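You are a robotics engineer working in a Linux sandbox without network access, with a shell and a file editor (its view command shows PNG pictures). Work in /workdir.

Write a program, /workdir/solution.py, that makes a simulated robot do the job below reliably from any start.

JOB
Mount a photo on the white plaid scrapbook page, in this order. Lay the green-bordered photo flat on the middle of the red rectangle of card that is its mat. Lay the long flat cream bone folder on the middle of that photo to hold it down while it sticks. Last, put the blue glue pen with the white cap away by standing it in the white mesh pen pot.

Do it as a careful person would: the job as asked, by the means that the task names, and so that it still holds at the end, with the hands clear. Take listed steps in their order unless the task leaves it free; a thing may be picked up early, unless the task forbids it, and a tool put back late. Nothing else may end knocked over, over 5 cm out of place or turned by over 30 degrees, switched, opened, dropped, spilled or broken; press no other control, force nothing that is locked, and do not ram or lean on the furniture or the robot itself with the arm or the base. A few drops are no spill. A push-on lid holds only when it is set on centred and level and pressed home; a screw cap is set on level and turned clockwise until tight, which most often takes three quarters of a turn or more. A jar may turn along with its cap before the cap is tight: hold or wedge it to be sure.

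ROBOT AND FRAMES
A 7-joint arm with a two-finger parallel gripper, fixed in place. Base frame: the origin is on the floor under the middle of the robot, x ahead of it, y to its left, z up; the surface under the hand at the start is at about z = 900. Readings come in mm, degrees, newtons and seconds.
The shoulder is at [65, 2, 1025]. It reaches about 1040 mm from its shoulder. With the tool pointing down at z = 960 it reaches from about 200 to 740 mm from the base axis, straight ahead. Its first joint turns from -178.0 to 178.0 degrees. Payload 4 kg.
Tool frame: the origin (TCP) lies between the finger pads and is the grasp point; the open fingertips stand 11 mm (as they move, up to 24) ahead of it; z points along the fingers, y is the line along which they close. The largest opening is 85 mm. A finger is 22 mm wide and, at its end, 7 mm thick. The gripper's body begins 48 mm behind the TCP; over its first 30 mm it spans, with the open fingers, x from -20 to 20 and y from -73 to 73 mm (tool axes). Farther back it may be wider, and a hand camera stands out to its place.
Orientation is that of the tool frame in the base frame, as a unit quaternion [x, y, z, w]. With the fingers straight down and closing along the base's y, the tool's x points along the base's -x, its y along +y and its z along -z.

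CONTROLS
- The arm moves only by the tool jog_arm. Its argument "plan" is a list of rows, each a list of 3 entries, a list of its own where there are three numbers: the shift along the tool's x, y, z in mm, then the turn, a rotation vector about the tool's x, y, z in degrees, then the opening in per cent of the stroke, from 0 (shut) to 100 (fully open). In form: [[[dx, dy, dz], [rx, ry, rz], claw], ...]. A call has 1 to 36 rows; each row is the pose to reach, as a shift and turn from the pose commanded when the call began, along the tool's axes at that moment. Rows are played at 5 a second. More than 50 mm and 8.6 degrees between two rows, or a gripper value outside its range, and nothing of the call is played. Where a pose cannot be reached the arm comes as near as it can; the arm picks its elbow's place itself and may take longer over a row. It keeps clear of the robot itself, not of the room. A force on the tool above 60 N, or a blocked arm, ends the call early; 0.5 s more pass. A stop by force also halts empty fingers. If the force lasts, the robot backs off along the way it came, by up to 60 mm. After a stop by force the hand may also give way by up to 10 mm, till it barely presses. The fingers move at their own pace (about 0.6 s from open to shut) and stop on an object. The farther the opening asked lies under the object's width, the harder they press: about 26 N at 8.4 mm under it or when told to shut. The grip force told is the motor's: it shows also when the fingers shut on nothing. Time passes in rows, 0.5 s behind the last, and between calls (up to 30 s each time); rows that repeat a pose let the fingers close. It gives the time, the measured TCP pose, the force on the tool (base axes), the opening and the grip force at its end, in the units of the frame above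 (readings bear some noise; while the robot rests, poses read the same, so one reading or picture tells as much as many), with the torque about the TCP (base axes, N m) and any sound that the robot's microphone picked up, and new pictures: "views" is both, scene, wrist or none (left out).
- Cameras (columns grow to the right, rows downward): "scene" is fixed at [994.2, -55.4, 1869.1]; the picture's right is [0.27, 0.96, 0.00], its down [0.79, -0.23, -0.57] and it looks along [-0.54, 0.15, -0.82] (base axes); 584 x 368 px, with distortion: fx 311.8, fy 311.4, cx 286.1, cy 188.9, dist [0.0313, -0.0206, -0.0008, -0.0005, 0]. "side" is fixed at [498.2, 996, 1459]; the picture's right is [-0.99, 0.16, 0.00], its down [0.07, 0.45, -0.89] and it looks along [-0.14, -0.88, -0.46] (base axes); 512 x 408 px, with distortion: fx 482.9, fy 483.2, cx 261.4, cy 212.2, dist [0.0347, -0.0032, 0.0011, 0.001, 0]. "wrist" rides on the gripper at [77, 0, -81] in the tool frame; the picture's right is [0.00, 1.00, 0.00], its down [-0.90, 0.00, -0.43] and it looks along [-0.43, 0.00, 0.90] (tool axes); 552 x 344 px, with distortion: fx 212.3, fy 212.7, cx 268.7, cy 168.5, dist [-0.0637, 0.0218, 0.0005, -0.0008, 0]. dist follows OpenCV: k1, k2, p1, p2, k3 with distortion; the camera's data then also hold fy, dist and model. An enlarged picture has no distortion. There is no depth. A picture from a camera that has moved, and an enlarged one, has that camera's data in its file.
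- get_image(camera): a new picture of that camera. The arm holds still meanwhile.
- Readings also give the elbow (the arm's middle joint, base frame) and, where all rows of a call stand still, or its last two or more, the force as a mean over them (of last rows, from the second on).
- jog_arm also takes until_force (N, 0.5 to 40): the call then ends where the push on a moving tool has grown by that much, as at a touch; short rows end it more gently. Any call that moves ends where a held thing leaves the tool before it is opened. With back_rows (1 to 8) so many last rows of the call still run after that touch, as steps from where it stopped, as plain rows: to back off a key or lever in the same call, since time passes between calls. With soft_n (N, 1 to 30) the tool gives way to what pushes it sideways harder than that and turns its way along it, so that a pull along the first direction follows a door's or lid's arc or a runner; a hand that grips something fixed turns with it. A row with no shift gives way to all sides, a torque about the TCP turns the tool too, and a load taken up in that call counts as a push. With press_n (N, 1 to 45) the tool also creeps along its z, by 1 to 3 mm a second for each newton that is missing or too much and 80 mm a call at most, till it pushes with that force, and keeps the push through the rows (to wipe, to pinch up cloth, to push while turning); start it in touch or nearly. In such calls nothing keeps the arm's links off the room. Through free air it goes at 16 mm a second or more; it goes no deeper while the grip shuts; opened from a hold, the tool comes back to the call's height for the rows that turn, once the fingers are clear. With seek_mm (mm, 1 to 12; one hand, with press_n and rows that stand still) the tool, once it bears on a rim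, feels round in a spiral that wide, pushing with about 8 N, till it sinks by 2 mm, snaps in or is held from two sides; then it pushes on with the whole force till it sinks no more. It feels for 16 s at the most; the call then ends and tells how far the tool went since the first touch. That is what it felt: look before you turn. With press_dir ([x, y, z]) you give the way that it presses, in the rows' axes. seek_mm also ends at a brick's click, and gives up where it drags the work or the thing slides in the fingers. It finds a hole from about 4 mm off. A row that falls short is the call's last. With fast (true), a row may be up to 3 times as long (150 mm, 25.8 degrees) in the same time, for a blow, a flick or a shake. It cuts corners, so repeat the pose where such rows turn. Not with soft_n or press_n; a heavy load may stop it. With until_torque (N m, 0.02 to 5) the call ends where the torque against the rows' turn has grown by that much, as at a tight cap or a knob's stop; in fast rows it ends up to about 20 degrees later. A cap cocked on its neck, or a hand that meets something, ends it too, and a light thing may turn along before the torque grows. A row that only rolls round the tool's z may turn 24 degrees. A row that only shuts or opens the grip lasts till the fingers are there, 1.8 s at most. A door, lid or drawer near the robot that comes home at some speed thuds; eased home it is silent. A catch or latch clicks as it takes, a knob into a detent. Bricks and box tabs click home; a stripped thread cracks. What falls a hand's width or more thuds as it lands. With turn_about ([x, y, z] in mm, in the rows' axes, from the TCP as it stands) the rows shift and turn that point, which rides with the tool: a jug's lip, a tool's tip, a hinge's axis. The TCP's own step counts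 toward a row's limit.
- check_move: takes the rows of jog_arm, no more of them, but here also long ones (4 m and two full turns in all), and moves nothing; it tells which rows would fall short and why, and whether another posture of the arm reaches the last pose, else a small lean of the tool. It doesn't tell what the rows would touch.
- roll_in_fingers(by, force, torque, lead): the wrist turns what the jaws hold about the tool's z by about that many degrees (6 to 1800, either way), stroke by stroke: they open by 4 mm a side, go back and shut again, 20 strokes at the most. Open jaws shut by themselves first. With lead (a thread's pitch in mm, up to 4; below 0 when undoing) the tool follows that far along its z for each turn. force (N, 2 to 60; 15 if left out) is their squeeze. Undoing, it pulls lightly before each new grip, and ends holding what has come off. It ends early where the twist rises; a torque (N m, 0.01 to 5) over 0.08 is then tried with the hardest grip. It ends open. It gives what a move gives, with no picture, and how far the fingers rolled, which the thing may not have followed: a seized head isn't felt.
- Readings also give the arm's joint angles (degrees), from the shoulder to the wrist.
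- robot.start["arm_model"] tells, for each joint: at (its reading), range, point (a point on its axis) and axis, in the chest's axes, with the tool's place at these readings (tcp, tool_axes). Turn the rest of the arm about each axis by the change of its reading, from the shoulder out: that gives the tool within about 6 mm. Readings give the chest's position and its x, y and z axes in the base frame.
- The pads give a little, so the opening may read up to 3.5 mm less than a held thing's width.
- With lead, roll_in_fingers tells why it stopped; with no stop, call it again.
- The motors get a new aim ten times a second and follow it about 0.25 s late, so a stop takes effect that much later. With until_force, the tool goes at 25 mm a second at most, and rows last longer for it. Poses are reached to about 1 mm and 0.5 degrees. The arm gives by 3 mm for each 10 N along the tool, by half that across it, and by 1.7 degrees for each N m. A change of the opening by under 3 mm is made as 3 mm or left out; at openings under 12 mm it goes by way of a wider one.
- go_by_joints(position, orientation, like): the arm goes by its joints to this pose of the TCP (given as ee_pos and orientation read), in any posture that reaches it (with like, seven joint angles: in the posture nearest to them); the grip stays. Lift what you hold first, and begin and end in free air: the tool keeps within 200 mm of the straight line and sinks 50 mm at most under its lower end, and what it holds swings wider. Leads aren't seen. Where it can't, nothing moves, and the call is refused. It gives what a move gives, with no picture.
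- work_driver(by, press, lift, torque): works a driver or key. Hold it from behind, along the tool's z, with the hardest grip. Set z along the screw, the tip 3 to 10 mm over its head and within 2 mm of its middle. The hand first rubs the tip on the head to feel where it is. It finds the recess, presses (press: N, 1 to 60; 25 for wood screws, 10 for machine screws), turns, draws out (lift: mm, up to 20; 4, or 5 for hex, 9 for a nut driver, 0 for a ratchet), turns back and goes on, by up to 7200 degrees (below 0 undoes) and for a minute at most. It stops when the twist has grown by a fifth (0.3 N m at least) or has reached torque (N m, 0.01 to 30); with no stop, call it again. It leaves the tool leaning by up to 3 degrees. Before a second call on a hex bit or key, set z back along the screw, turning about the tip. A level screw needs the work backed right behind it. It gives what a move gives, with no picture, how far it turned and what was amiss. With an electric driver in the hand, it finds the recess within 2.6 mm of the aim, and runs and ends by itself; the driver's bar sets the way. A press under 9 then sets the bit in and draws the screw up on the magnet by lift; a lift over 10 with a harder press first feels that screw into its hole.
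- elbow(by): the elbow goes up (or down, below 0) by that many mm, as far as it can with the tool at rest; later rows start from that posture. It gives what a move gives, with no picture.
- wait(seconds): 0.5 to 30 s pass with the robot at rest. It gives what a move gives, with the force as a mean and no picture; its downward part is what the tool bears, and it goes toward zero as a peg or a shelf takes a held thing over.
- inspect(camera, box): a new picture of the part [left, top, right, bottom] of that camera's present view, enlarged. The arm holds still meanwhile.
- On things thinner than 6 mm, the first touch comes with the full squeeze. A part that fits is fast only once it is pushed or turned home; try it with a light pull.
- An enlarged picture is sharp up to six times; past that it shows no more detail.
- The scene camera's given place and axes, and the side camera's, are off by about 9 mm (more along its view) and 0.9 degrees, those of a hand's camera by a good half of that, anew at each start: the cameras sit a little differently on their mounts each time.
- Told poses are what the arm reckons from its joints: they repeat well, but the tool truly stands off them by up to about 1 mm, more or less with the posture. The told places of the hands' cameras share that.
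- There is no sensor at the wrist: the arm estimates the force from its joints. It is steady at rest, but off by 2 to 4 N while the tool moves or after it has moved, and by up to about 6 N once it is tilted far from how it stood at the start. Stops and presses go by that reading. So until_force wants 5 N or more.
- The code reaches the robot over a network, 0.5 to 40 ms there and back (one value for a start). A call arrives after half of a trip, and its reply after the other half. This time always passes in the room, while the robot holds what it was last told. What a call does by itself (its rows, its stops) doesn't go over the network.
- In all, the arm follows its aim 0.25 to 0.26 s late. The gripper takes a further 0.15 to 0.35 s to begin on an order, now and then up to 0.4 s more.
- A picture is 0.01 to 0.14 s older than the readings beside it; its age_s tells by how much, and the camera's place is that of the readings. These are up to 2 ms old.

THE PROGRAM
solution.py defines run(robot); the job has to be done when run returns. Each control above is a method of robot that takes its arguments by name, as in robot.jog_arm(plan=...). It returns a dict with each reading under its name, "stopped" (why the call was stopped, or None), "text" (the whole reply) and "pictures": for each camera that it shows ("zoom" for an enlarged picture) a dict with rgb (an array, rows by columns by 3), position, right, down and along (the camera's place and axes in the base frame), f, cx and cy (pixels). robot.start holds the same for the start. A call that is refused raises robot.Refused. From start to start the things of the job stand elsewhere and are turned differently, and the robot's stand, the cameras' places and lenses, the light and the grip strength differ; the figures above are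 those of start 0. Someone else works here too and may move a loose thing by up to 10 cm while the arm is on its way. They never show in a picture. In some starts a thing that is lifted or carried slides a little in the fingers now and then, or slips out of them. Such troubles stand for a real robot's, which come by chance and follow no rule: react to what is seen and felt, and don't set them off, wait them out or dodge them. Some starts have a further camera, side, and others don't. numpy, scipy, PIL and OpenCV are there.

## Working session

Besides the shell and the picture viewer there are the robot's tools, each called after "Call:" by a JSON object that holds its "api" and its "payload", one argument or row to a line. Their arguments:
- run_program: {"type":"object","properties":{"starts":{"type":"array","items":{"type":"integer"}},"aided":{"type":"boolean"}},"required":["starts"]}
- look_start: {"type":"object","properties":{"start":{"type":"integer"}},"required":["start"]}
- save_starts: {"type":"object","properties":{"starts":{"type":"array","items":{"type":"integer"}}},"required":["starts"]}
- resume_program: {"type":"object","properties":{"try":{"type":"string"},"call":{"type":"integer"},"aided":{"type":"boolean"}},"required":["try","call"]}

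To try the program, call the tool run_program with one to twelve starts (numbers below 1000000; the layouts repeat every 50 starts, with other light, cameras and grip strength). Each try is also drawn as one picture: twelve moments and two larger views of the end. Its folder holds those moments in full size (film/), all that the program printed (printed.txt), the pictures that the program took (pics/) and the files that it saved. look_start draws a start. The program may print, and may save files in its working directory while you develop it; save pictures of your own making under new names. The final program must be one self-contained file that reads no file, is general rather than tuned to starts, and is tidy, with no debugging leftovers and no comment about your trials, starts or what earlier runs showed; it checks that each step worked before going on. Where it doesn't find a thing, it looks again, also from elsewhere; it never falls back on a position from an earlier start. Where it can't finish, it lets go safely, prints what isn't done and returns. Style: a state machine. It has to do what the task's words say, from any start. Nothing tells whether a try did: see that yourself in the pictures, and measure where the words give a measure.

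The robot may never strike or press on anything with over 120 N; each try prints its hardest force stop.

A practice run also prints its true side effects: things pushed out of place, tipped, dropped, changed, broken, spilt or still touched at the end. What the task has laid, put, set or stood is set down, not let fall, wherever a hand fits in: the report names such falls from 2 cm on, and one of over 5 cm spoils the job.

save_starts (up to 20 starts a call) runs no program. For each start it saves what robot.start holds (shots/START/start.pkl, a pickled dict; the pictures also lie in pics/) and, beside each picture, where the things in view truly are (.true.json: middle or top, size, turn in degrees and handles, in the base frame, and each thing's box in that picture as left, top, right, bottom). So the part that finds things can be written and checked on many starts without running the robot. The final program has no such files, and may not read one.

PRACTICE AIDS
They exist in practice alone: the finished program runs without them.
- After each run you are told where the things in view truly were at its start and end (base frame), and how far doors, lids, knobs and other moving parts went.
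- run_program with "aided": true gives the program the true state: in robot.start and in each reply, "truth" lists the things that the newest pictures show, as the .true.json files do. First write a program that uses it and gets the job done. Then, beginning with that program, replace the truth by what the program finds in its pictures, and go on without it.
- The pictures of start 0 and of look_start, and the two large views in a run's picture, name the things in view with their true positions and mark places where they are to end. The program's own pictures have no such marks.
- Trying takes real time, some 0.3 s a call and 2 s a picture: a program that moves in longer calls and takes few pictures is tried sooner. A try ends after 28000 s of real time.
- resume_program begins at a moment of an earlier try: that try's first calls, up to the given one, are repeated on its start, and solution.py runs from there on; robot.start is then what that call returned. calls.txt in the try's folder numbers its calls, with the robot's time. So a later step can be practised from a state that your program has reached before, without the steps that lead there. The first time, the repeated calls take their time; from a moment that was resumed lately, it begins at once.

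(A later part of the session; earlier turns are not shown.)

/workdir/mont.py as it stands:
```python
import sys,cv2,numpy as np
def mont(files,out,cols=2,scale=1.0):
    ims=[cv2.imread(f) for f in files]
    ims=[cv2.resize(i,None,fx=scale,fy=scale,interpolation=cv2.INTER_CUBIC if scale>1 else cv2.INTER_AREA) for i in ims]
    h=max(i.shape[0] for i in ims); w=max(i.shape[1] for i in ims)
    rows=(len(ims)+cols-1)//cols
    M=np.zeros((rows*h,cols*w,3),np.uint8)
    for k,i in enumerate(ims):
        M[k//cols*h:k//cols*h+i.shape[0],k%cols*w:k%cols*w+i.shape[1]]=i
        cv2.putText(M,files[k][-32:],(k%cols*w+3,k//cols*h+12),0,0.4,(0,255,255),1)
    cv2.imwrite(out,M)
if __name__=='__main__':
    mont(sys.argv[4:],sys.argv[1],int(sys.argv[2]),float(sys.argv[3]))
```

```bash
cd /workdir; cat > tab.py <<'E'
import json,pickle,sys,glob,os
import numpy as np
for s in sorted(int(x) for x in os.listdir('shots')):
    d=pickle.load(open(f'shots/{s}/start.pkl','rb'))
    T={}
    for f in glob.glob(f'shots/{s}/pics/*.true.json'):
        for t in json.load(open(f))['things']: T[t['name']]=t
    o=[s,len(d['pictures'])]
    for n in ['green matted photo','red matted photo','bone folder','glue pen','pen pot']:
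        t=T.get(n)
        if not t: o.append('MISSING'); continue
        if 'own_corners' in t:
            c=np.array(t['own_corners']); a=c[1]-c[0]
            o.append((int(t['centre'][0]),int(t['centre'][1]),round(np.degrees(np.arctan2(a[1],a[0])))))
        else: o.append((int(t['centre'][0]),int(t['centre'][1]),int(t['yaw'])))
    w=d['pictures']['wrist']
    o.append(np.round(w['position']-np.array(d['ee_pos'])).astype(int).tolist()); o.append(round(np.degrees(np.arcsin(w['along'][0])))); o.append(round(w['f'])); o.append(w['rgb'].shape[:2])
    print(*o)
E
python3 tab.py; python3 mont.py v/a.png 3 1 shots/{1,2,4,10,14,15}/pics/000_side.png
```

```text
0 3 (370, 80, -86) (735, 95, 26) (398, 404, -169) (732, -197, -84) (255, 302, 65) [-77, 1, 81] 25 212 (344, 552)
1 3 (320, 80, -86) (685, 95, 26) (333, 300, 88) (682, -197, -84) (238, 279, -77) [-77, 1, 81] 26 212 (344, 552)
2 3 (370, -20, -86) (735, -5, 26) (300, 239, -89) (732, -297, -84) (379, 295, -64) [-76, 0, 81] 26 212 (344, 552)
3 3 (320, -20, -86) (685, -5, 26) (303, 244, 47) (682, -297, -84) (239, 390, 104) [-77, -1, 81] 26 212 (344, 552)
4 3 (320, -20, -86) (685, -5, 26) (178, 34, -86) (682, -297, -84) (306, 186, -11) [-77, 1, 81] 26 212 (344, 552)
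5 3 (370, 30, -86) (735, 45, 26) (265, 273, 40) (732, -247, -84) (431, 334, 162) [-78, 0, 81] 25 212 (344, 552)
6 3 (320, 30, -86) (685, 45, 26) (366, 301, 26) (682, -247, -84) (342, 496, -123) [-76, 0, 81] 25 212 (344, 552)
7 3 (320, 30, -86) (685, 45, 26) (232, 230, -29) (682, -247, -84) (213, 492, -171) [-77, -1, 81] 26 212 (344, 552)
8 3 (320, 30, -86) (685, 45, 26) (223, 197, 147) (682, -247, -84) (267, 422, -28) [-76, 0, 81] 25 212 (344, 552)
9 3 (320, 30, -86) (685, 45, 26) (285, 199, 23) (682, -247, -84) (248, 410, -122) [-76, 0, 81] 25 212 (344, 552)
10 3 (370, 180, -86) (735, 195, 26) (221, 440, -90) (732, -97, -84) (358, 509, 23) [-77, 0, 79] 25 212 (344, 552)
11 3 (320, 30, -86) (685, 45, 26) (225, 179, 75) (682, -247, -84) (233, 395, -117) [-76, 0, 81] 26 212 (344, 552)
12 3 (370, 30, -86) (735, 45, 26) (267, 316, 92) (732, -247, -84) (358, 324, -49) [-76, -1, 81] 26 212 (344, 552)
13 3 (320, -20, -86) (685, -5, 26) (208, 99, 55) (682, -297, -84) (386, 257, -110) [-77, 0, 81] 26 212 (344, 552)
14 3 (370, 30, -86) (735, 45, 26) (397, 143, 14) (732, -247, -84) (251, 483, 156) [-77, 0, 81] 25 212 (344, 552)
15 3 (370, -20, -86) (735, -5, 26) (397, 71, 180) (732, -297, -84) (312, 247, -132) [-78, 0, 81] 25 212 (344, 552)
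16 3 (320, -20, -86) (685, -5, 26) (239, 241, -95) (682, -297, -84) (357, 232, 144) [-77, 1, 81] 25 212 (344, 552)
17 3 (320, -20, -86) (685, -5, 26) (242, 104, 10) (682, -297, -84) (224, 294, -1) [-77, 0, 81] 25 212 (344, 552)
18 3 (320, 30, -86) (685, 45, 26) (376, 193, -100) (682, -247, -84) (343, 390, 23) [-76, 0, 81] 25 212 (344, 552)
19 3 (320, 30, -86) (685, 45, 26) (302, 162, 29) (682, -247, -84) (347, 422, -75) [-77, -1, 81] 26 212 (344, 552)
20 3 (320, 80, -86) (685, 95, 26) (254, 183, -170) (682, -197, -84) (293, 462, -31) [-77, 0, 81] 26 212 (344, 552)
21 3 (370, 30, -86) (735, 45, 26) (240, 268, -90) (732, -247, -84) (394, 224, -110) [-77, 0, 81] 25 212 (344, 552)
22 3 (320, 30, -86) (685, 45, 26) (253, 170, -133) (682, -247, -84) (358, 411, -95) [-76, 0, 79] 25 212 (344, 552)
23 3 (370, -20, -86) (735, -5, 26) (400, 142, 1) (732, -297, -84) (259, 193, -71) [-76, 0, 81] 25 212 (344, 552)
24 3 (320, 80, -86) (685, 95, 26) (263, 301, -94) (682, -197, -84) (332, 507, -162) [-77, 0, 81] 26 212 (344, 552)
25 3 (320, 30, -86) (685, 45, 26) (284, 278, -19) (682, -247, -84) (229, 416, 42) [-77, -1, 81] 26 212 (344, 552)
26 3 (320, -20, -86) (685, -5, 26) (384, 162, 127) (682, -297, -84) (274, 352, -114) [-77, 0, 81] 25 212 (344, 552)
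27 3 (320, -20, -86) (685, -5, 26) (389, 91, 18) (682, -297, -84) (240, 374, 131) [-76, 0, 81] 26 212 (344, 552)
28 3 (320, 30, -86) (685, 45, 26) (185, 208, -103) (682, -247, -84) (322, 462, 152) [-77, -1, 81] 26 212 (344, 552)
29 3 (320, 30, -86) (685, 45, 26) (227, 357, 123) (682, -247, -84) (356, 296, 172) [-78, 0, 81] 25 212 (344, 552)
30 3 (320, 80, -86) (685, 95, 26) (221, 107, 96) (682, -197, -84) (258, 374, -86) [-77, 1, 81] 26 212 (344, 552)
31 3 (320, -20, -86) (685, -5, 26) (240, 202, -24) (682, -297, -84) (365, 433, -76) [-78, 0, 81] 26 212 (344, 552)
32 3 (320, 30, -86) (685, 45, 26) (307, 264, -49) (682, -247, -84) (276, 453, 76) [-76, 0, 81] 25 212 (344, 552)
33 3 (320, 30, -86) (685, 45, 26) (281, 193, 152) (682, -247, -84) (311, 453, -2) [-80, 1, 80] 26 212 (344, 552)
34 3 (370, 30, -86) (735, 45, 26) (278, 113, -110) (732, -247, -84) (276, 304, -34) [-78, 0, 81] 26 212 (344, 552)
35 3 (370, 30, -86) (735, 45, 26) (322, 311, 157) (732, -247, -84) (406, 529, 60) [-77, 0, 81] 26 212 (344, 552)
36 3 (320, -20, -86) (685, -5, 26) (406, 353, -20) (682, -297, -84) (391, 479, 102) [-77, 0, 81] 25 212 (344, 552)
37 3 (370, 30, -86) (735, 45, 26) (233, 194, 91) (732, -247, -84) (331, 511, 140) [-77, 0, 81] 26 212 (344, 552)
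38 3 (320, 80, -86) (685, 95, 26) (233, 138, 76) (682, -197, -84) (293, 506, 59) [-78, 0, 81] 25 212 (344, 552)
39 3 (320, 30, -86) (685, 45, 26) (411, 176, -63) (682, -247, -84) (262, 507, 114) [-76, 1, 81] 25 212 (344, 552)
```

View /workdir/v/a.png

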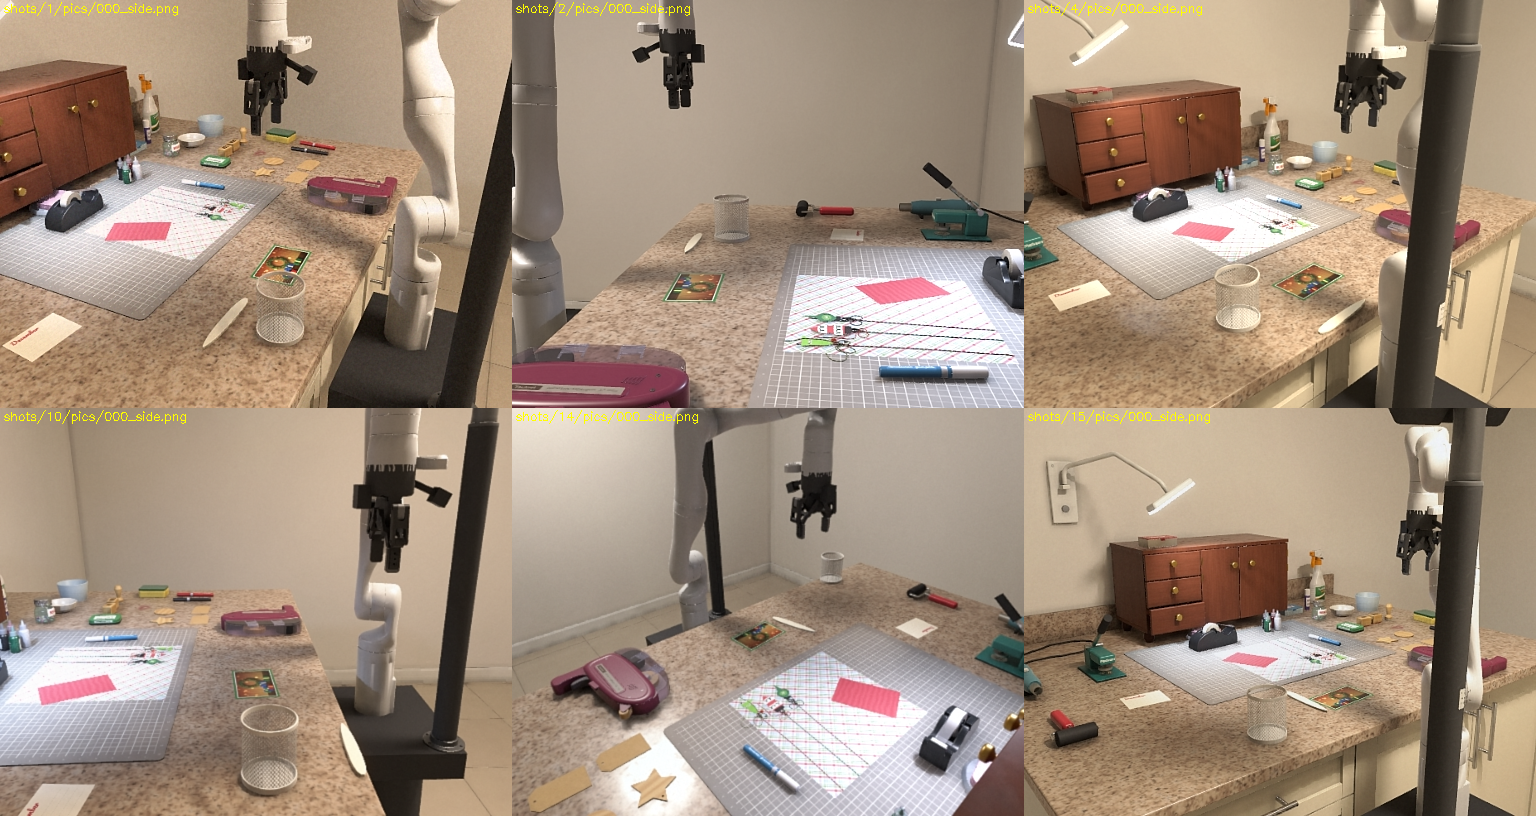

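```bash
cd /workdir; cat > cam.py <<'E'
import numpy as np,cv2,pickle,json,glob
def project(c,P):
    P=np.asarray(P,float); d=P-np.asarray(c['position'])
    z=d@np.asarray(c['along']); x=d@np.asarray(c['right'])/z; y=d@np.asarray(c['down'])/z
    k=c.get('dist'); 
    if k is not None:
        k1,k2,p1,p2,k3=k; r2=x*x+y*y; g=1+k1*r2+k2*r2**2+k3*r2**3
        x,y=x*g+2*p1*x*y+p2*(r2+2*x*x), y*g+p1*(r2+2*y*y)+2*p2*x*y
    return np.stack([c['cx']+c['f']*x,c['cy']+c.get('fy',c['f'])*y],-1),z
def ray(c,uv):
    uv=np.asarray(uv,float).reshape(-1,1,2)
    K=np.array([[c['f'],0,c['cx']],[0,c.get('fy',c['f']),c['cy']],[0,0,1]])
    n=cv2.undistortPoints(uv,K,np.asarray(c.get('dist',np.zeros(5)),float)).reshape(-1,2)
    return n[:,:1]*np.asarray(c['right'])+n[:,1:]*np.asarray(c['down'])+np.asarray(c['along'])
def onz(c,uv,z):
    r=ray(c,uv); p=np.asarray(c['position']); return p+r*((z-p[2])/r[:,2:])
def ortho(c,x0,x1,y0,y1,z=900,s=1.0):
    X,Y=np.meshgrid(np.arange(x0,x1,s),np.arange(y0,y1,s),indexing='ij')
    uv,d=project(c,np.stack([X,Y,np.full_like(X,z,dtype=float)],-1))
    uv[d<10]=-10
    return cv2.remap(c['rgb'],uv[...,0].astype(np.float32),uv[...,1].astype(np.float32),cv2.INTER_LINEAR)
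def load(s): return pickle.load(open(f'shots/{s}/start.pkl','rb'))
def loadpic(png):
    c=json.load(open(png[:-4]+'.json')); c['rgb']=cv2.imread(png)[...,::-1].copy(); return c
def tri(obs):
    A=np.zeros((3,3));b=np.zeros(3)
    for c,uv in obs:
        r=ray(c,uv)[0]; r/=np.linalg.norm(r); M=np.eye(3)-np.outer(r,r); A+=M; b+=M@np.asarray(c['position'])
    return np.linalg.solve(A,b)
E
cat > t.py <<'E'
from cam import *
out=[]
for s,cam in [(3,'wrist'),(7,'scene'),(2,'wrist'),(2,'scene')]:
    c=load(s)['pictures'][cam]
    o=ortho(c,0,1000,-800,800,900,2.0)[...,::-1].copy()
    for x in range(0,1000,100): cv2.line(o,(0,x//2),(800,x//2),(255,255,0),1) if x in(200,) else None; cv2.putText(o,str(x),(0,x//2+4),0,.4,(0,255,255))
    for y in range(-800,800,100): cv2.putText(o,str(y),((y+800)//2-10,10),0,.35,(0,255,255)); cv2.line(o,((y+800)//2,12),((y+800)//2,30),(0,255,255))
    out.append(o)
cv2.imwrite('v/a.png',np.vstack([np.hstack(out[:2]),np.hstack(out[2:])]))
E
python3 t.py
```

```text
(no output)
```

View /workdir/v/a.png

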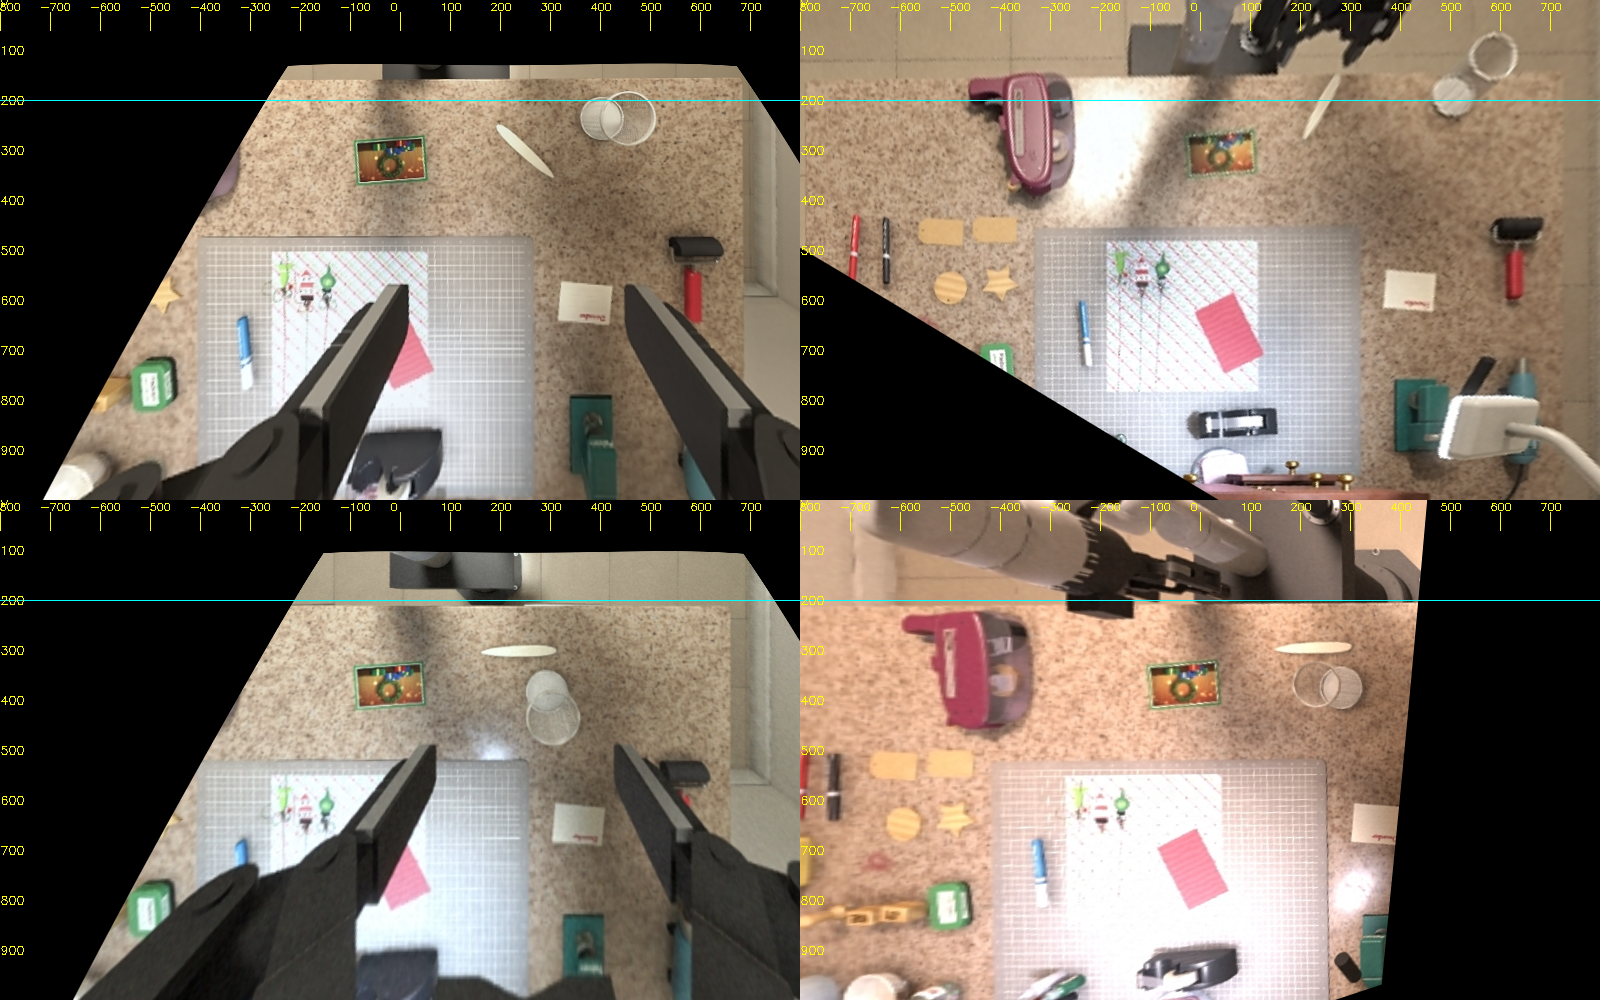

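```bash
cd /workdir; cat > lib0.py <<'E'
import numpy as np, cv2, time
from scipy.spatial.transform import Rotation as Rot

def unit(v):
    v=np.asarray(v,float); return v/np.linalg.norm(v)
def frame(z,y):
    z=unit(z); y=np.asarray(y,float); y=unit(y-z*(y@z)); return np.column_stack([np.cross(y,z),y,z])
def hd(a): a=np.radians(a); return np.array([np.cos(a),np.sin(a),0.])
UP=np.array([0,0,1.])
def down(yaw=0): return frame(-UP,hd(yaw+90))
class Arm:
    def __init__(s,robot):
        s.r=robot; s.take(robot.start); s.claw=min(100,s.last['gripper_width']/0.85); s.verbose=True
    def take(s,rep):
        s.last=rep; s.p=np.array(rep['ee_pos'],float); s.R=Rot.from_quat(rep['orientation']).as_matrix(); return rep
    def rows(s,way,step=40,turn=7):
        out=[];p,R,c=s.p,s.R,s.claw
        for w in way:
            q=np.asarray(w[0],float); S=w[1]; d=w[2] if len(w)>2 and w[2] is not None else c
            rv=Rot.from_matrix(R.T@S).as_rotvec()
            n=int(max(1,np.ceil(np.linalg.norm(q-p)/step),np.ceil(np.degrees(np.linalg.norm(rv))/turn)))
            for i in range(1,n+1):
                out.append((p+(q-p)*i/n,R@Rot.from_rotvec(rv*i/n).as_matrix(),d))
            p,R,c=q,S,d
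        return out
    def plan(s,rows):
        return [[(s.R.T@(q-s.p)).tolist(),Rot.from_matrix(s.R.T@S).as_rotvec(degrees=True).tolist(),float(c)] for q,S,c in rows]
    def go(s,*way,step=40,turn=7,**kw):
        rows=s.rows(way,step,turn)
        while rows:
            part,rows=rows[:24],rows[24:]
            s.take(s.r.jog_arm(plan=s.plan(part),**kw)); s.claw=part[-1][2]
            if s.last['stopped']: break
        if s.verbose: s.show()
        return s.last
    def show(s):
        l=s.last; print('t',l['time_s'],'p',l['ee_pos'],'z',np.round(s.R[:,2],2),'F',l['contact_force'],'w',l['gripper_width'],l['grasp_force'],'q',np.round(l['joint angles']).astype(int).tolist(),'STOP '+str(l['stopped']) if l['stopped'] else '')
def truth(rep,name):
    for t in rep.get('truth',[]) or []:
        if t['name']==name: return t
def project(c,P):
    P=np.asarray(P,float); d=P-np.asarray(c['position'])
    z=d@np.asarray(c['along']); x=d@np.asarray(c['right'])/z; y=d@np.asarray(c['down'])/z
    k=c.get('dist')
    if k is not None:
        k1,k2,p1,p2,k3=k; r2=x*x+y*y; g=1+k1*r2+k2*r2**2+k3*r2**3
        x,y=x*g+2*p1*x*y+p2*(r2+2*x*x), y*g+p1*(r2+2*y*y)+2*p2*x*y
    return np.stack([c['cx']+c['f']*x,c['cy']+c.get('fy',c['f'])*y],-1),z
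def zoom(robot,cam,P,mm=150):
    c=robot.start['pictures'][cam]
    uv,z=project(c,P); h=mm*c['f']/z
    H,W=c['rgb'].shape[:2]
    b=[max(0,uv[0]-h*W/H),max(0,uv[1]-h),min(W,uv[0]+h*W/H),min(H,uv[1]+h)]
    return robot.inspect(camera=cam,box=[int(x) for x in b])
E
cat > e.py <<'E'
def run(robot):
    a=Arm(robot)
    print(type(robot.start['truth']), str(robot.start['truth'])[:300])
    ph=truth(robot.start,'green matted photo'); c=np.array(ph['centre'])
    zoom(robot,'side',a.p+[0,0,70],120)
    r=a.go((c+[0,0,100],down(),100),views='wrist'); print(r['text'])
    a.go((c+[0,0,40],down(),30))
    r=a.go((c+[0,0,15],down(),30),step=3,until_force=6); print(r['text'])
    zoom(robot,'side',c+[0,0,30],80)
    p=a.p.copy()
    r=a.go((p+[-60,0,0],down(),30),step=6,press_n=6,views='wrist'); print(r['text']); print(truth(r,'green matted photo'))
    zoom(robot,'side',c+[-50,0,30],80)
    p=a.p.copy()
    r=a.go((p+[0,-60,0],down(30),30),step=6,turn=3,press_n=6,views='wrist'); print(r['text']); print(truth(r,'green matted photo'))
    r=a.go((a.p+[0,0,100],a.R,30),views='wrist');print(truth(r,'green matted photo'))
E
cat lib0.py e.py > solution.py
```

```text
(no output)
```

Call:
{"api": "run_program", "payload": {
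  "starts": [0],
  "aided": true
}}

```text
start 0: the program ran to its end; ended at 12 s after 9 calls; force stops 0; side effects: none; picture: runs/003_start0/film.png
truly, at the start (base frame, mm): green matted photo middle [370.0, 80.0, 900.0], its own corners [[321.0, 147.0, 900.0], [330.0, 7.0, 900.0], [419.0, 13.0, 900.0], [410.0, 153.0, 900.0]], 100% lying open; red matted photo middle [735.0, 95.0, 903.0], its own corners [[692.0, 24.0, 903.0], [817.0, 86.0, 903.0], [778.0, 166.0, 903.0], [652.0, 104.0, 903.0]], 100% lying open; bone folder middle [398.0, 404.0, 903.0], turned -169.0 degrees; glue pen middle [732.0, -197.0, 909.0], turned -84.0 degrees; pen pot middle [255.0, 302.0, 949.0], turned 65.0 degrees; round paper ornament middle [608.0, -40.0, 905.0], turned 0.0 degrees; bow tail middle [584.0, -120.0, 906.0]; paper bell middle [599.0, -123.0, 905.0], turned 0.0 degrees; striped paper ornament middle [620.0, -82.0, 905.0], turned 1.0 degrees; bow tail middle [625.0, -102.0, 904.0]; adhesive roll middle [361.0, -259.0, 910.0], turned 0.0 degrees; tape gun cover middle [335.0, -288.0, 934.0], turned to -0.0 degrees (shut 0.0, open 120.0); plaid scrapbook page middle [700.0, 0.0, 903.0], its own corners [[547.0, -152.0, 903.0], [852.0, -153.0, 903.0], [852.0, 152.0, 903.0], [548.0, 152.0, 903.0]], 100% lying open; tape gun middle [341.0, -322.0, 915.0], turned 0.0 degrees
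truly, at the end (base frame, mm): green matted photo middle [310.0, 20.0, 900.0], its own corners [[234.0, 54.0, 900.0], [312.0, -63.0, 900.0], [386.0, -14.0, 900.0], [308.0, 103.0, 900.0]], 100% lying open; red matted photo middle [735.0, 95.0, 903.0], its own corners [[692.0, 24.0, 903.0], [817.0, 86.0, 903.0], [778.0, 166.0, 903.0], [652.0, 104.0, 903.0]], 100% lying open; bone folder middle [398.0, 404.0, 903.0], turned -169.0 degrees; glue pen middle [732.0, -197.0, 909.0], turned -84.0 degrees; pen pot middle [255.0, 302.0, 949.0], turned 65.0 degrees; adhesive roll middle [361.0, -259.0, 910.0], turned 0.0 degrees; tape gun cover middle [335.0, -288.0, 934.0], turned to -0.0 degrees (shut 0.0, open 120.0); round paper ornament middle [608.0, -40.0, 905.0], turned 0.0 degrees; bow tail middle [584.0, -120.0, 906.0]; paper bell middle [599.0, -123.0, 905.0], turned 0.0 degrees; tape gun middle [341.0, -322.0, 915.0], turned 0.0 degrees; striped paper ornament middle [620.0, -82.0, 905.0], turned 1.0 degrees; red gem middle [615.0, -114.0, 904.0], turned -70.0 degrees; bow tail middle [625.0, -102.0, 904.0]; bow loop middle [629.0, -119.0, 904.0]; bow tail middle [621.0, -155.0, 903.0]
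truly, parts that move: tape gun cover turns from 0 (shut) to 120 (open) degrees: -0 at the start, -0 to -0 on the way, -0 at the end; tape gun trigger slides from 0 (shut) to 6 (open) mm: -0 at the start, -0 to -0 on the way, -0 at the end
20.7, 34.8, 59.0, 128.0]
elbow: [210.1, -137.1, 1392.9]
joints allow a turn about the tool's z of: [340.0, -90.0]
chest position: [-0.0, 0.1, 1024.9]
chest axes: [[1.0, 0.0, 0.0], [0.0, 1.0, 0.0], [0.0, 0.0, 1.0]]
stopped in row 8: the force on the tool changed by as much as was asked; the commanded pose now lies on the row's line, as far along as the tool got
t 7.8 p [311.9, 81.1, 924.8] z [ 0. -0. -1.] F [2.0, -0.6, 4.9] w 25.8 0.3 q [124, -25, 88, 130, 30, 55, 125] 
time_s: 7.8
ee_pos: [311.9, 81.1, 924.8]
orientation: [0.002, 1.0, 0.0, 0.001]
contact_force: [2.0, -0.6, 4.9]
ft_torque: [0.25, 0.16, -0.1]
gripper_width: 25.8
grasp_force: 0.3
joint angles: [124.0, -24.6, 88.2, 129.5, 30.5, 55.3, 125.3]
elbow: [164.0, -134.0, 1410.0]
joints allow a turn about the tool's z of: [340.0, -110.0]
chest position: [-0.0, 0.1, 1024.9]
chest axes: [[1.0, 0.0, 0.0], [0.0, 1.0, 0.0], [0.0, 0.0, 1.0]]
{'name': 'green matted photo', 'centre': [311.0, 81.0, 900.0], 'corners': [[359.0, 14.0, 900.0], [351.0, 153.0, 900.0], [262.0, 148.0, 900.0], [271.0, 8.0, 900.0]], 'top_z': 900.0, 'own_corners': [[262.0, 148.0, 900.0], [271.0, 8.0, 900.0], [359.0, 14.0, 900.0], [351.0, 153.0, 900.0]], 'lies_open': 1.0}
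t 10.6 p [310.7, 20.9, 924.7] z [-0. -0. -1.] F [0.6, 0.8, 4.3] w 25.8 0.4 q [113, -38, 77, 131, 41, 66, 150] 
time_s: 10.6
ee_pos: [310.7, 20.9, 924.7]
orientation: [-0.258, 0.966, -0.001, -0.002]
contact_force: [0.6, 0.8, 4.3]
ft_torque: [0.15, 0.28, -0.03]
gripper_width: 25.8
grasp_force: 0.4
joint angles: [113.4, -38.1, 76.9, 131.1, 41.2, 65.9, 150.2]
elbow: [170.9, -230.2, 1359.9]
joints allow a turn about the tool's z of: [360.0, -70.0]
chest position: [-0.1, 0.1, 1024.9]
chest axes: [[1.0, 0.0, 0.0001], [0.0, 1.0, 0.0], [-0.0001, 0.0, 1.0]]
{'name': 'green matted photo', 'centre': [310.0, 20.0, 900.0], 'corners': [[386.0, -14.0, 900.0], [309.0, 103.0, 900.0], [234.0, 54.0, 900.0], [312.0, -63.0, 900.0]], 'top_z': 900.0, 'own_corners': [[234.0, 54.0, 900.0], [312.0, -63.0, 900.0], [386.0, -14.0, 900.0], [309.0, 103.0, 900.0]], 'lies_open': 1.0}
t 11.8 p [309.9, 19.7, 1022.1] z [-0.   -0.01 -1.  ] F [0.5, -0.6, -0.8] w 25.8 0.0 q [105, -36, 61, 118, 32, 83, 156] 
{'name': 'green matted photo', 'centre': [310.0, 20.0, 900.0], 'corners': [[386.0, -14.0, 900.0], [308.0, 103.0, 900.0], [234.0, 54.0, 900.0], [312.0, -63.0, 900.0]], 'top_z': 900.0, 'own_corners': [[234.0, 54.0, 900.0], [312.0, -63.0, 900.0], [386.0, -14.0, 900.0], [308.0, 103.0, 900.0]], 'lies_open': 1.0}
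```

```bash
cd /workdir; ls runs/003_start0 runs/003_start0/pics; cat runs/003_start0/calls.txt | cut -c1-200; head -45 runs/003_start0/printed.txt | cut -c1-250 | grep -v chest; python3 mont.py v/a.png 3 1 runs/003_start0/pics/*zoom*.png runs/003_start0/pics/*wrist.png
```

```text
runs/003_start0:
calls.txt
film
film.png
pics
printed.txt
solution.py

runs/003_start0/pics:
000_scene.json
000_scene.png
000_side.json
000_side.png
000_wrist.json
000_wrist.png
001_zoom.json
001_zoom.png
002_wrist.json
002_wrist.png
006_zoom.json
006_zoom.png
007_wrist.json
007_wrist.png
008_zoom.json
008_zoom.png
009_wrist.json
009_wrist.png
011_wrist.json
011_wrist.png
1 0.1 s inspect
2 1.6 s jog_arm
3 3.2 s jog_arm
4 5.3 s jog_arm
5 5.3 s inspect
6 7.8 s jog_arm
7 7.9 s inspect
8 10.6 s jog_arm
9 11.8 s jog_arm
<class 'list'> [{'name': 'green matted photo', 'centre': [370.0, 80.0, 900.0], 'corners': [[419.0, 13.0, 900.0], [410.0, 153.0, 900.0], [321.0, 147.0, 900.0], [330.0, 7.0, 900.0]], 'top_z': 900.0, 'own_corners': [[321.0, 147.0, 900.0], [330.0, 7.0, 9
t 1.6 p [369.3, 80.0, 999.6] z [-0. -0. -1.] F [0.5, 0.0, 0.2] w 85.1 0.1 q [124, -25, 88, 112, 26, 71, 134] 
time_s: 1.6
ee_pos: [369.3, 80.0, 999.6]
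orientation: [0.003, 1.0, -0.001, -0.001]
contact_force: [0.5, 0.0, 0.2]
ft_torque: [-0.02, 0.11, 0.06]
gripper_width: 85.1
grasp_force: 0.1
joint angles: [124.0, -25.0, 88.0, 112.0, 26.4, 71.2, 134.4]
elbow: [165.9, -135.8, 1409.1]
joints allow a turn about the tool's z of: [340.0, -90.0]
t 3.2 p [370.4, 79.8, 940.1] z [ 0.    0.01 -1.  ] F [1.4, -0.2, -1.4] w 25.5 0.1 q [131, -28, 97, 119, 32, 61, 130] 
t 5.3 p [371.2, 80.6, 924.5] z [ 0. -0. -1.] F [0.7, -1.3, 0.6] w 25.5 0.1 q [134, -30, 100, 121, 35, 59, 128] STOP stopped in row 8: the force on the tool changed by as much as was asked; the commanded pose now lies on the row's line, as far along a
time_s: 5.3
ee_pos: [371.2, 80.6, 924.5]
orientation: [-0.003, 1.0, -0.001, 0.0]
contact_force: [0.7, -1.3, 0.6]
ft_torque: [0.16, 0.13, 0.11]
gripper_width: 25.5
grasp_force: 0.1
joint angles: [134.1, -29.7, 99.9, 120.7, 34.8, 59.0, 128.0]
elbow: [210.1, -137.1, 1392.9]
joints allow a turn about the tool's z of: [340.0, -90.0]
stopped in row 8: the force on the tool changed by as much as was asked; the commanded pose now lies on the row's line, as far along as the tool got
t 7.8 p [311.9, 81.1, 924.8] z [ 0. -0. -1.] F [2.0, -0.6, 4.9] w 25.8 0.3 q [124, -25, 88, 130, 30, 55, 125] 
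time_s: 7.8
ee_pos: [311.9, 81.1, 924.8]
orientation: [0.002, 1.0, 0.0, 0.001]
contact_force: [2.0, -0.6, 4.9]
ft_torque: [0.25, 0.16, -0.1]
gripper_width: 25.8
grasp_force: 0.3
joint angles: [124.0, -24.6, 88.2, 129.5, 30.5, 55.3, 125.3]
elbow: [164.0, -134.0, 1410.0]
joints allow a turn about the tool's z of: [340.0, -110.0]
{'name': 'green matted photo', 'centre': [311.0, 81.0, 900.0], 'corners': [[359.0, 14.0, 900.0], [351.0, 153.0, 900.0], [262.0, 148.0, 900.0], [271.0, 8.0, 900.0]], 'top_z': 900.0, 'own_corners': [[262.0, 148.0, 900.0], [271.0, 8.0, 900.0], [359.0, 1
t 10.6 p [310.7, 20.9, 924.7] z [-0. -0. -1.] F [0.6, 0.8, 4.3] w 25.8 0.4 q [113, -38, 77, 131, 41, 66, 150] 
time_s: 10.6
```

View /workdir/v/a.png

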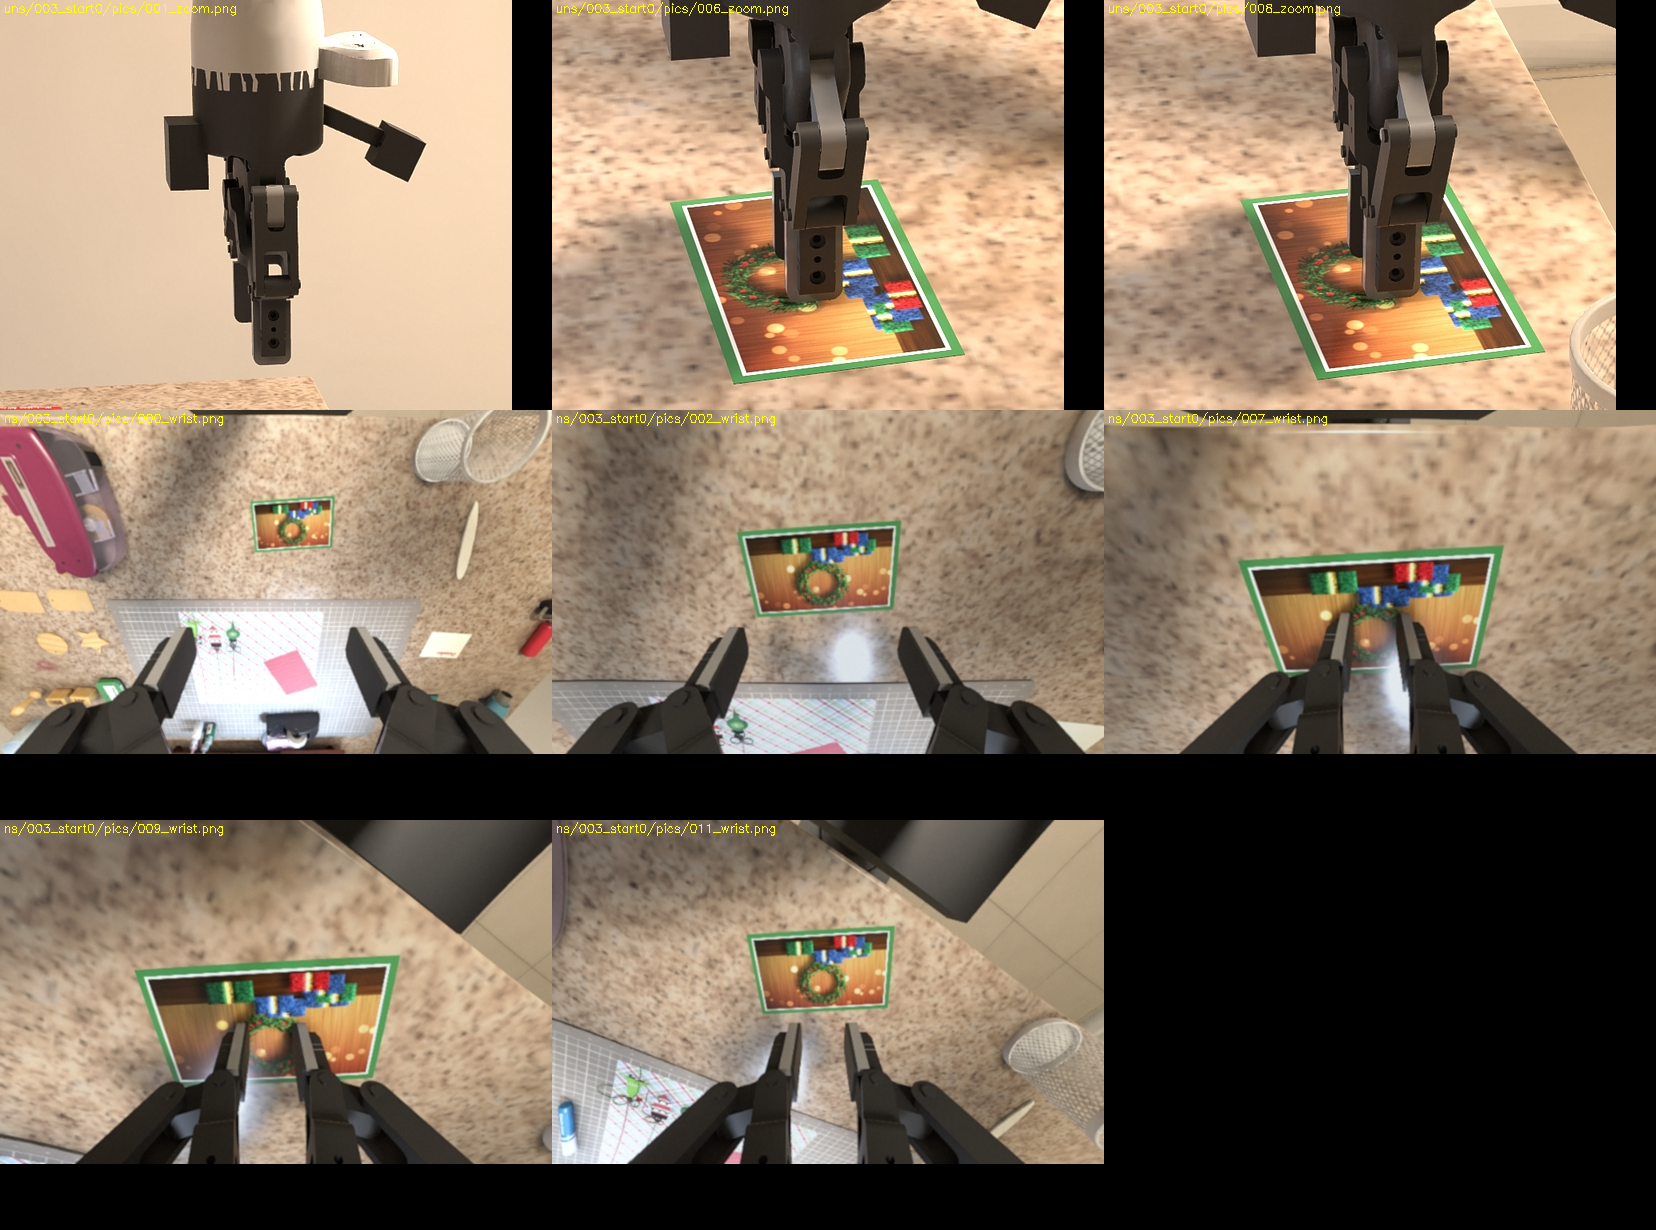

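```bash
cd /workdir; cat > kin.py <<'E'
import numpy as np,pickle
from scipy.spatial.transform import Rotation as Rot
from lib0 import *
class Kin:
    def __init__(s,start):
        m=start['arm_model']; s.at=np.array(m['at']); s.rng=np.array(m['range']); s.ax=np.array([unit(a) for a in m['axis']])
        o=np.array(start['chest position']); s.pt=np.array(m['point'])+o; s.tcp=np.array(m['tcp'])+o; s.R=np.array(m['tool_axes']).T
    def fk(s,q):
        R=np.eye(3);t=np.zeros(3);P=[];A=[]
        for i in range(7):
            p=R@s.pt[i]+t; a=R@s.ax[i]; P.append(p);A.append(a)
            Q=cv2.Rodrigues(a*np.radians(q[i]-s.at[i]))[0]
            R=Q@R; t=Q@(t-p)+p
        return R@s.tcp+t,R@s.R,np.array(P),np.array(A)
    def ik(s,p,R,q0,n=80,pull=0.0):
        q=np.array(q0,float)
        for _ in range(n):
            c,S,P,A=s.fk(q)
            e=np.r_[(p-c)/300,cv2.Rodrigues(R@S.T)[0].ravel()]
            J=np.vstack([np.cross(A,c-P).T/300,A.T])
            Ji=J.T@np.linalg.inv(J@J.T+1e-4*np.eye(6))
            dq=Ji@e
            if pull:
                mid=s.rng.mean(1); half=(s.rng[:,1]-s.rng[:,0])/2
                g=-((q-mid)/half)**7
                dq+=(np.eye(7)-Ji@J)@g*pull
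            dq=np.degrees(dq); dq*=min(1,15/np.abs(dq).max())
            q=np.clip(q+dq,s.rng[:,0],s.rng[:,1])
            if not pull and np.linalg.norm(e)<1e-4: break
        c,S,P,A=s.fk(q)
        return q,np.linalg.norm(p-c),np.degrees(np.linalg.norm(cv2.Rodrigues(R@S.T)[0]))
    def margin(s,q): return np.minimum(q-s.rng[:,0],s.rng[:,1]-q).min()
def level(head,pitch,sign):
    z=hd(head)*np.cos(np.radians(pitch))-UP*np.sin(np.radians(pitch))
    return frame(z,UP*sign)
if __name__=='__main__':
    import cam
    k=Kin(cam.load(0)); rng=np.random.default_rng(0)
    print(k.fk([124.0, -24.6, 88.2, 129.5, 30.5, 55.3, 125.3])[:2])
    def sols(name,p,R):
        print(name,'camera side',np.round(R[:,0],2)); S={}
        for i in range(40):
            q,e,a=k.ik(np.array(p,float),R,rng.uniform(k.rng[:,0],k.rng[:,1]),n=120,pull=0.3)
            if e<3 and a<1: S[tuple(np.round(q/25))]=q
        for q in sorted(S.values(),key=lambda q:-k.margin(q))[:6]:
            print('   ',np.round(q).astype(int),'margin',round(k.margin(q)),'elbow',np.round(k.fk(q)[2][3]))
    for sg in(1,-1):
        sols('edge',[135,-140,900],level(45,0,sg))
        sols('lay',[680,65,925],level(26,35,sg))
    sols('slide',[200,-75,924],down(45))
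    sols('slide',[200,-75,924],down(135))
    sols('slide',[200,-75,924],down(225))
E
python3 kin.py
```

```text
(array([311.88023305,  81.2931536 , 924.56992927]), array([[-9.99994477e-01,  4.11286315e-03,  2.24650962e-03],
       [ 4.11491341e-03,  9.99997477e-01, -1.54371237e-04],
       [-2.25223269e-03, -1.40931277e-04, -9.99999890e-01]]))
edge camera side [-0.71  0.71  0.  ]
    [  34  -77  136  116   -1   81 -132] margin 29 elbow [-269. -243. 1126.]
    [-115   63   -4  115  -22   91  -94] margin 26 elbow [-103. -339. 1213.]
    [-112   63    0  115  -23   92  -91] margin 25 elbow [ -87. -346. 1214.]
    [-104   64   11  115  154  -96   98] margin 21 elbow [ -35. -365. 1211.]
    [  20 -105  103  116 -161  -86    5] margin 14 elbow [-319. -151.  921.]
    [-156  103  -75  113 -163  -85    8] margin 12 elbow [-321. -156.  937.]
lay camera side [-0.44  0.9   0.  ]
    [-51  71 -84 114 123  38  27] margin 31 elbow [ 301. -314. 1168.]
    [-51  70 -83 114 124  37  26] margin 31 elbow [ 300. -312. 1175.]
    [ -49   90 -103  114  -58  -61 -136] margin 31 elbow [ 327. -325. 1029.]
    [-144  -61 -102  114   58  -83   21] margin 31 elbow [ 354.  227. 1224.]
    [-30  39 -34 115  33 -18  92] margin 30 elbow [ 285. -138. 1352.]
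    [-24  37 -24 115  44 -22  78] margin 30 elbow [ 287. -105. 1363.]
edge camera side [ 0.71 -0.71  0.  ]
    [-123   65  -14  114  -18   87   77] margin 30 elbow [-149. -317. 1205.]
    [ 26 -88 121 116   8  81  29] margin 29 elbow [-311. -198. 1046.]
    [-118   64   -8  115  -21   89   83] margin 28 elbow [-120. -331. 1211.]
    [-102   64   13  115  153  -97  -80] margin 20 elbow [ -25. -369. 1209.]
    [  91  -70 -144  114  153 -107  -60] margin 10 elbow [  82. -397. 1164.]
    [  45  -68  153  116  170  -84 -114] margin 5 elbow [-202. -289. 1183.]
lay camera side [ 0.44 -0.9  -0.  ]
    [ -49   90 -103  114  122   60 -136] margin 31 elbow [ 326. -326. 1034.]
    [-51  70 -83 114 -56 -37  26] margin 31 elbow [ 300. -312. 1172.]
    [-46  54 -64 114 -36 -20  -6] margin 31 elbow [ 287. -250. 1276.]
    [-39  45 -48 114   2 -15 -51] margin 31 elbow [ 284. -191. 1325.]
    [-36  43 -44 114  13 -16 -64] margin 31 elbow [ 284. -174. 1335.]
    [-25  37 -26 115  42 -21 -99] margin 30 elbow [ 286. -113. 1361.]
slide camera side [-0.71 -0.71  0.  ]
    [-117  -30  -54  140  152  -62  126] margin 5 elbow [ 153.  196. 1385.]
    [-134   21 -121  140   23   53 -138] margin 5 elbow [ -53.  -95. 1419.]
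    [-106  -23  -52  140  -22   56  -67] margin 5 elbow [  99.  165. 1410.]
    [-100   47 -123  140 -140  -74   -2] margin 5 elbow [  -6. -299. 1314.]
    [ -76   68 -136  141   40   98  147] margin 4 elbow [ 138. -380. 1188.]
    [ -23  -11    5  142    1   49 -108] margin 3 elbow [ -17.   26. 1438.]
slide camera side [ 0.71 -0.71  0.  ]
    [-107   40 -120  140   37   68  -81] margin 5 elbow [ -33. -251. 1349.]
    [-133  -44  -52  140  145  -74 -123] margin 5 elbow [ 258.  221. 1323.]
    [-97 -19 -49 140 -18  54  16] margin 5 elbow [  71.  142. 1421.]
    [-86 -16 -43 140 -13  52   7] margin 5 elbow [  45.  116. 1429.]
    [-39 -11  -8 141  -2  49 -13] margin 4 elbow [  -6.   46. 1438.]
    [ 161   11 -165  141    4   49  -14] margin 4 elbow [  -8.   42. 1438.]
slide camera side [ 0.71  0.71 -0.  ]
    [-108   40 -120  140   37   67   10] margin 5 elbow [ -34. -248. 1351.]
    [-127  -38  -53  140  148  -68  -42] margin 5 elbow [ 210.  215. 1354.]
    [ -97   50 -124  140   41   77   -5] margin 5 elbow [   7. -314. 1300.]
    [-126   26 -119  140 -153  -56 -147] margin 5 elbow [ -56. -134. 1407.]
    [-86 -15 -43 140 -13  52  97] margin 5 elbow [  45.  116. 1429.]
    [-80 -14 -39 141 -12  51  94] margin 4 elbow [  35.  105. 1432.]
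```

```bash
cd /workdir; cat >> lib0.py <<'E'
def level(head,pitch,sign=-1):
    z=hd(head)*np.cos(np.radians(pitch))-UP*np.sin(np.radians(pitch))
    return frame(z,hd(head)*np.sin(np.radians(pitch))*sign+UP*np.cos(np.radians(pitch))*sign)
def tp(r,n='green matted photo'):
    t=truth(r,n); print('   ',n,t and (t['centre'],t.get('own_corners'),t.get('top_z'),t.get('lies_open'),t.get('yaw'),t.get('tilt')))
E
cat > e.py <<'E'
def run(robot):
    a=Arm(robot)
    ph=truth(robot.start,'green matted photo'); c=np.array(ph['centre']); edge=c[0]-170
    h=30; u=hd(94)
    s=c+25*u
    a.go((a.p,down(-90)),(s+[0,0,150],down(-176),40),turn=8)
    a.go((s+[0,0,32],down(-176),40))
    a.go((s+[0,0,15],down(-176),40),step=3,until_force=6)
    M=np.array([edge-22,-130,900]); e=M+95*hd(h); e[2]=a.p[2]
    r=a.go((e,down(h+90),40),step=10,turn=4,press_n=6); 
    r=a.go((a.p+[0,0,120],a.R,40),views='wrist'); tp(r)
    P=M-hd(h)*50
    way=[(M+[0,0,200]+30*hd(h),level(h,60)),(P+[0,0,120],level(h,20)),(P+[0,0,40],level(h,0)),(P,level(h,0))]
    rows=a.rows(way); print(len(rows)); print(robot.check_move(plan=a.plan(rows))['text'])
    for w in way: a.go(w)
    zoom(robot,'side',M,120);zoom(robot,'scene',M,120)
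    r=a.go((M-hd(h)*10,level(h,0),40),step=10,until_force=8,views='wrist'); tp(r)
    r=a.go((a.p,a.R,0),(a.p,a.R,0),(a.p,a.R,0),views='wrist'); tp(r)
    zoom(robot,'side',M,120)
    r=a.go((a.p+[0,0,80],a.R,0),step=10,views='both'); tp(r)
    zoom(robot,'side',a.p+60*hd(h),120);zoom(robot,'scene',a.p+60*hd(h),120)
E
cat lib0.py e.py > solution.py
```

```text
(no output)
```

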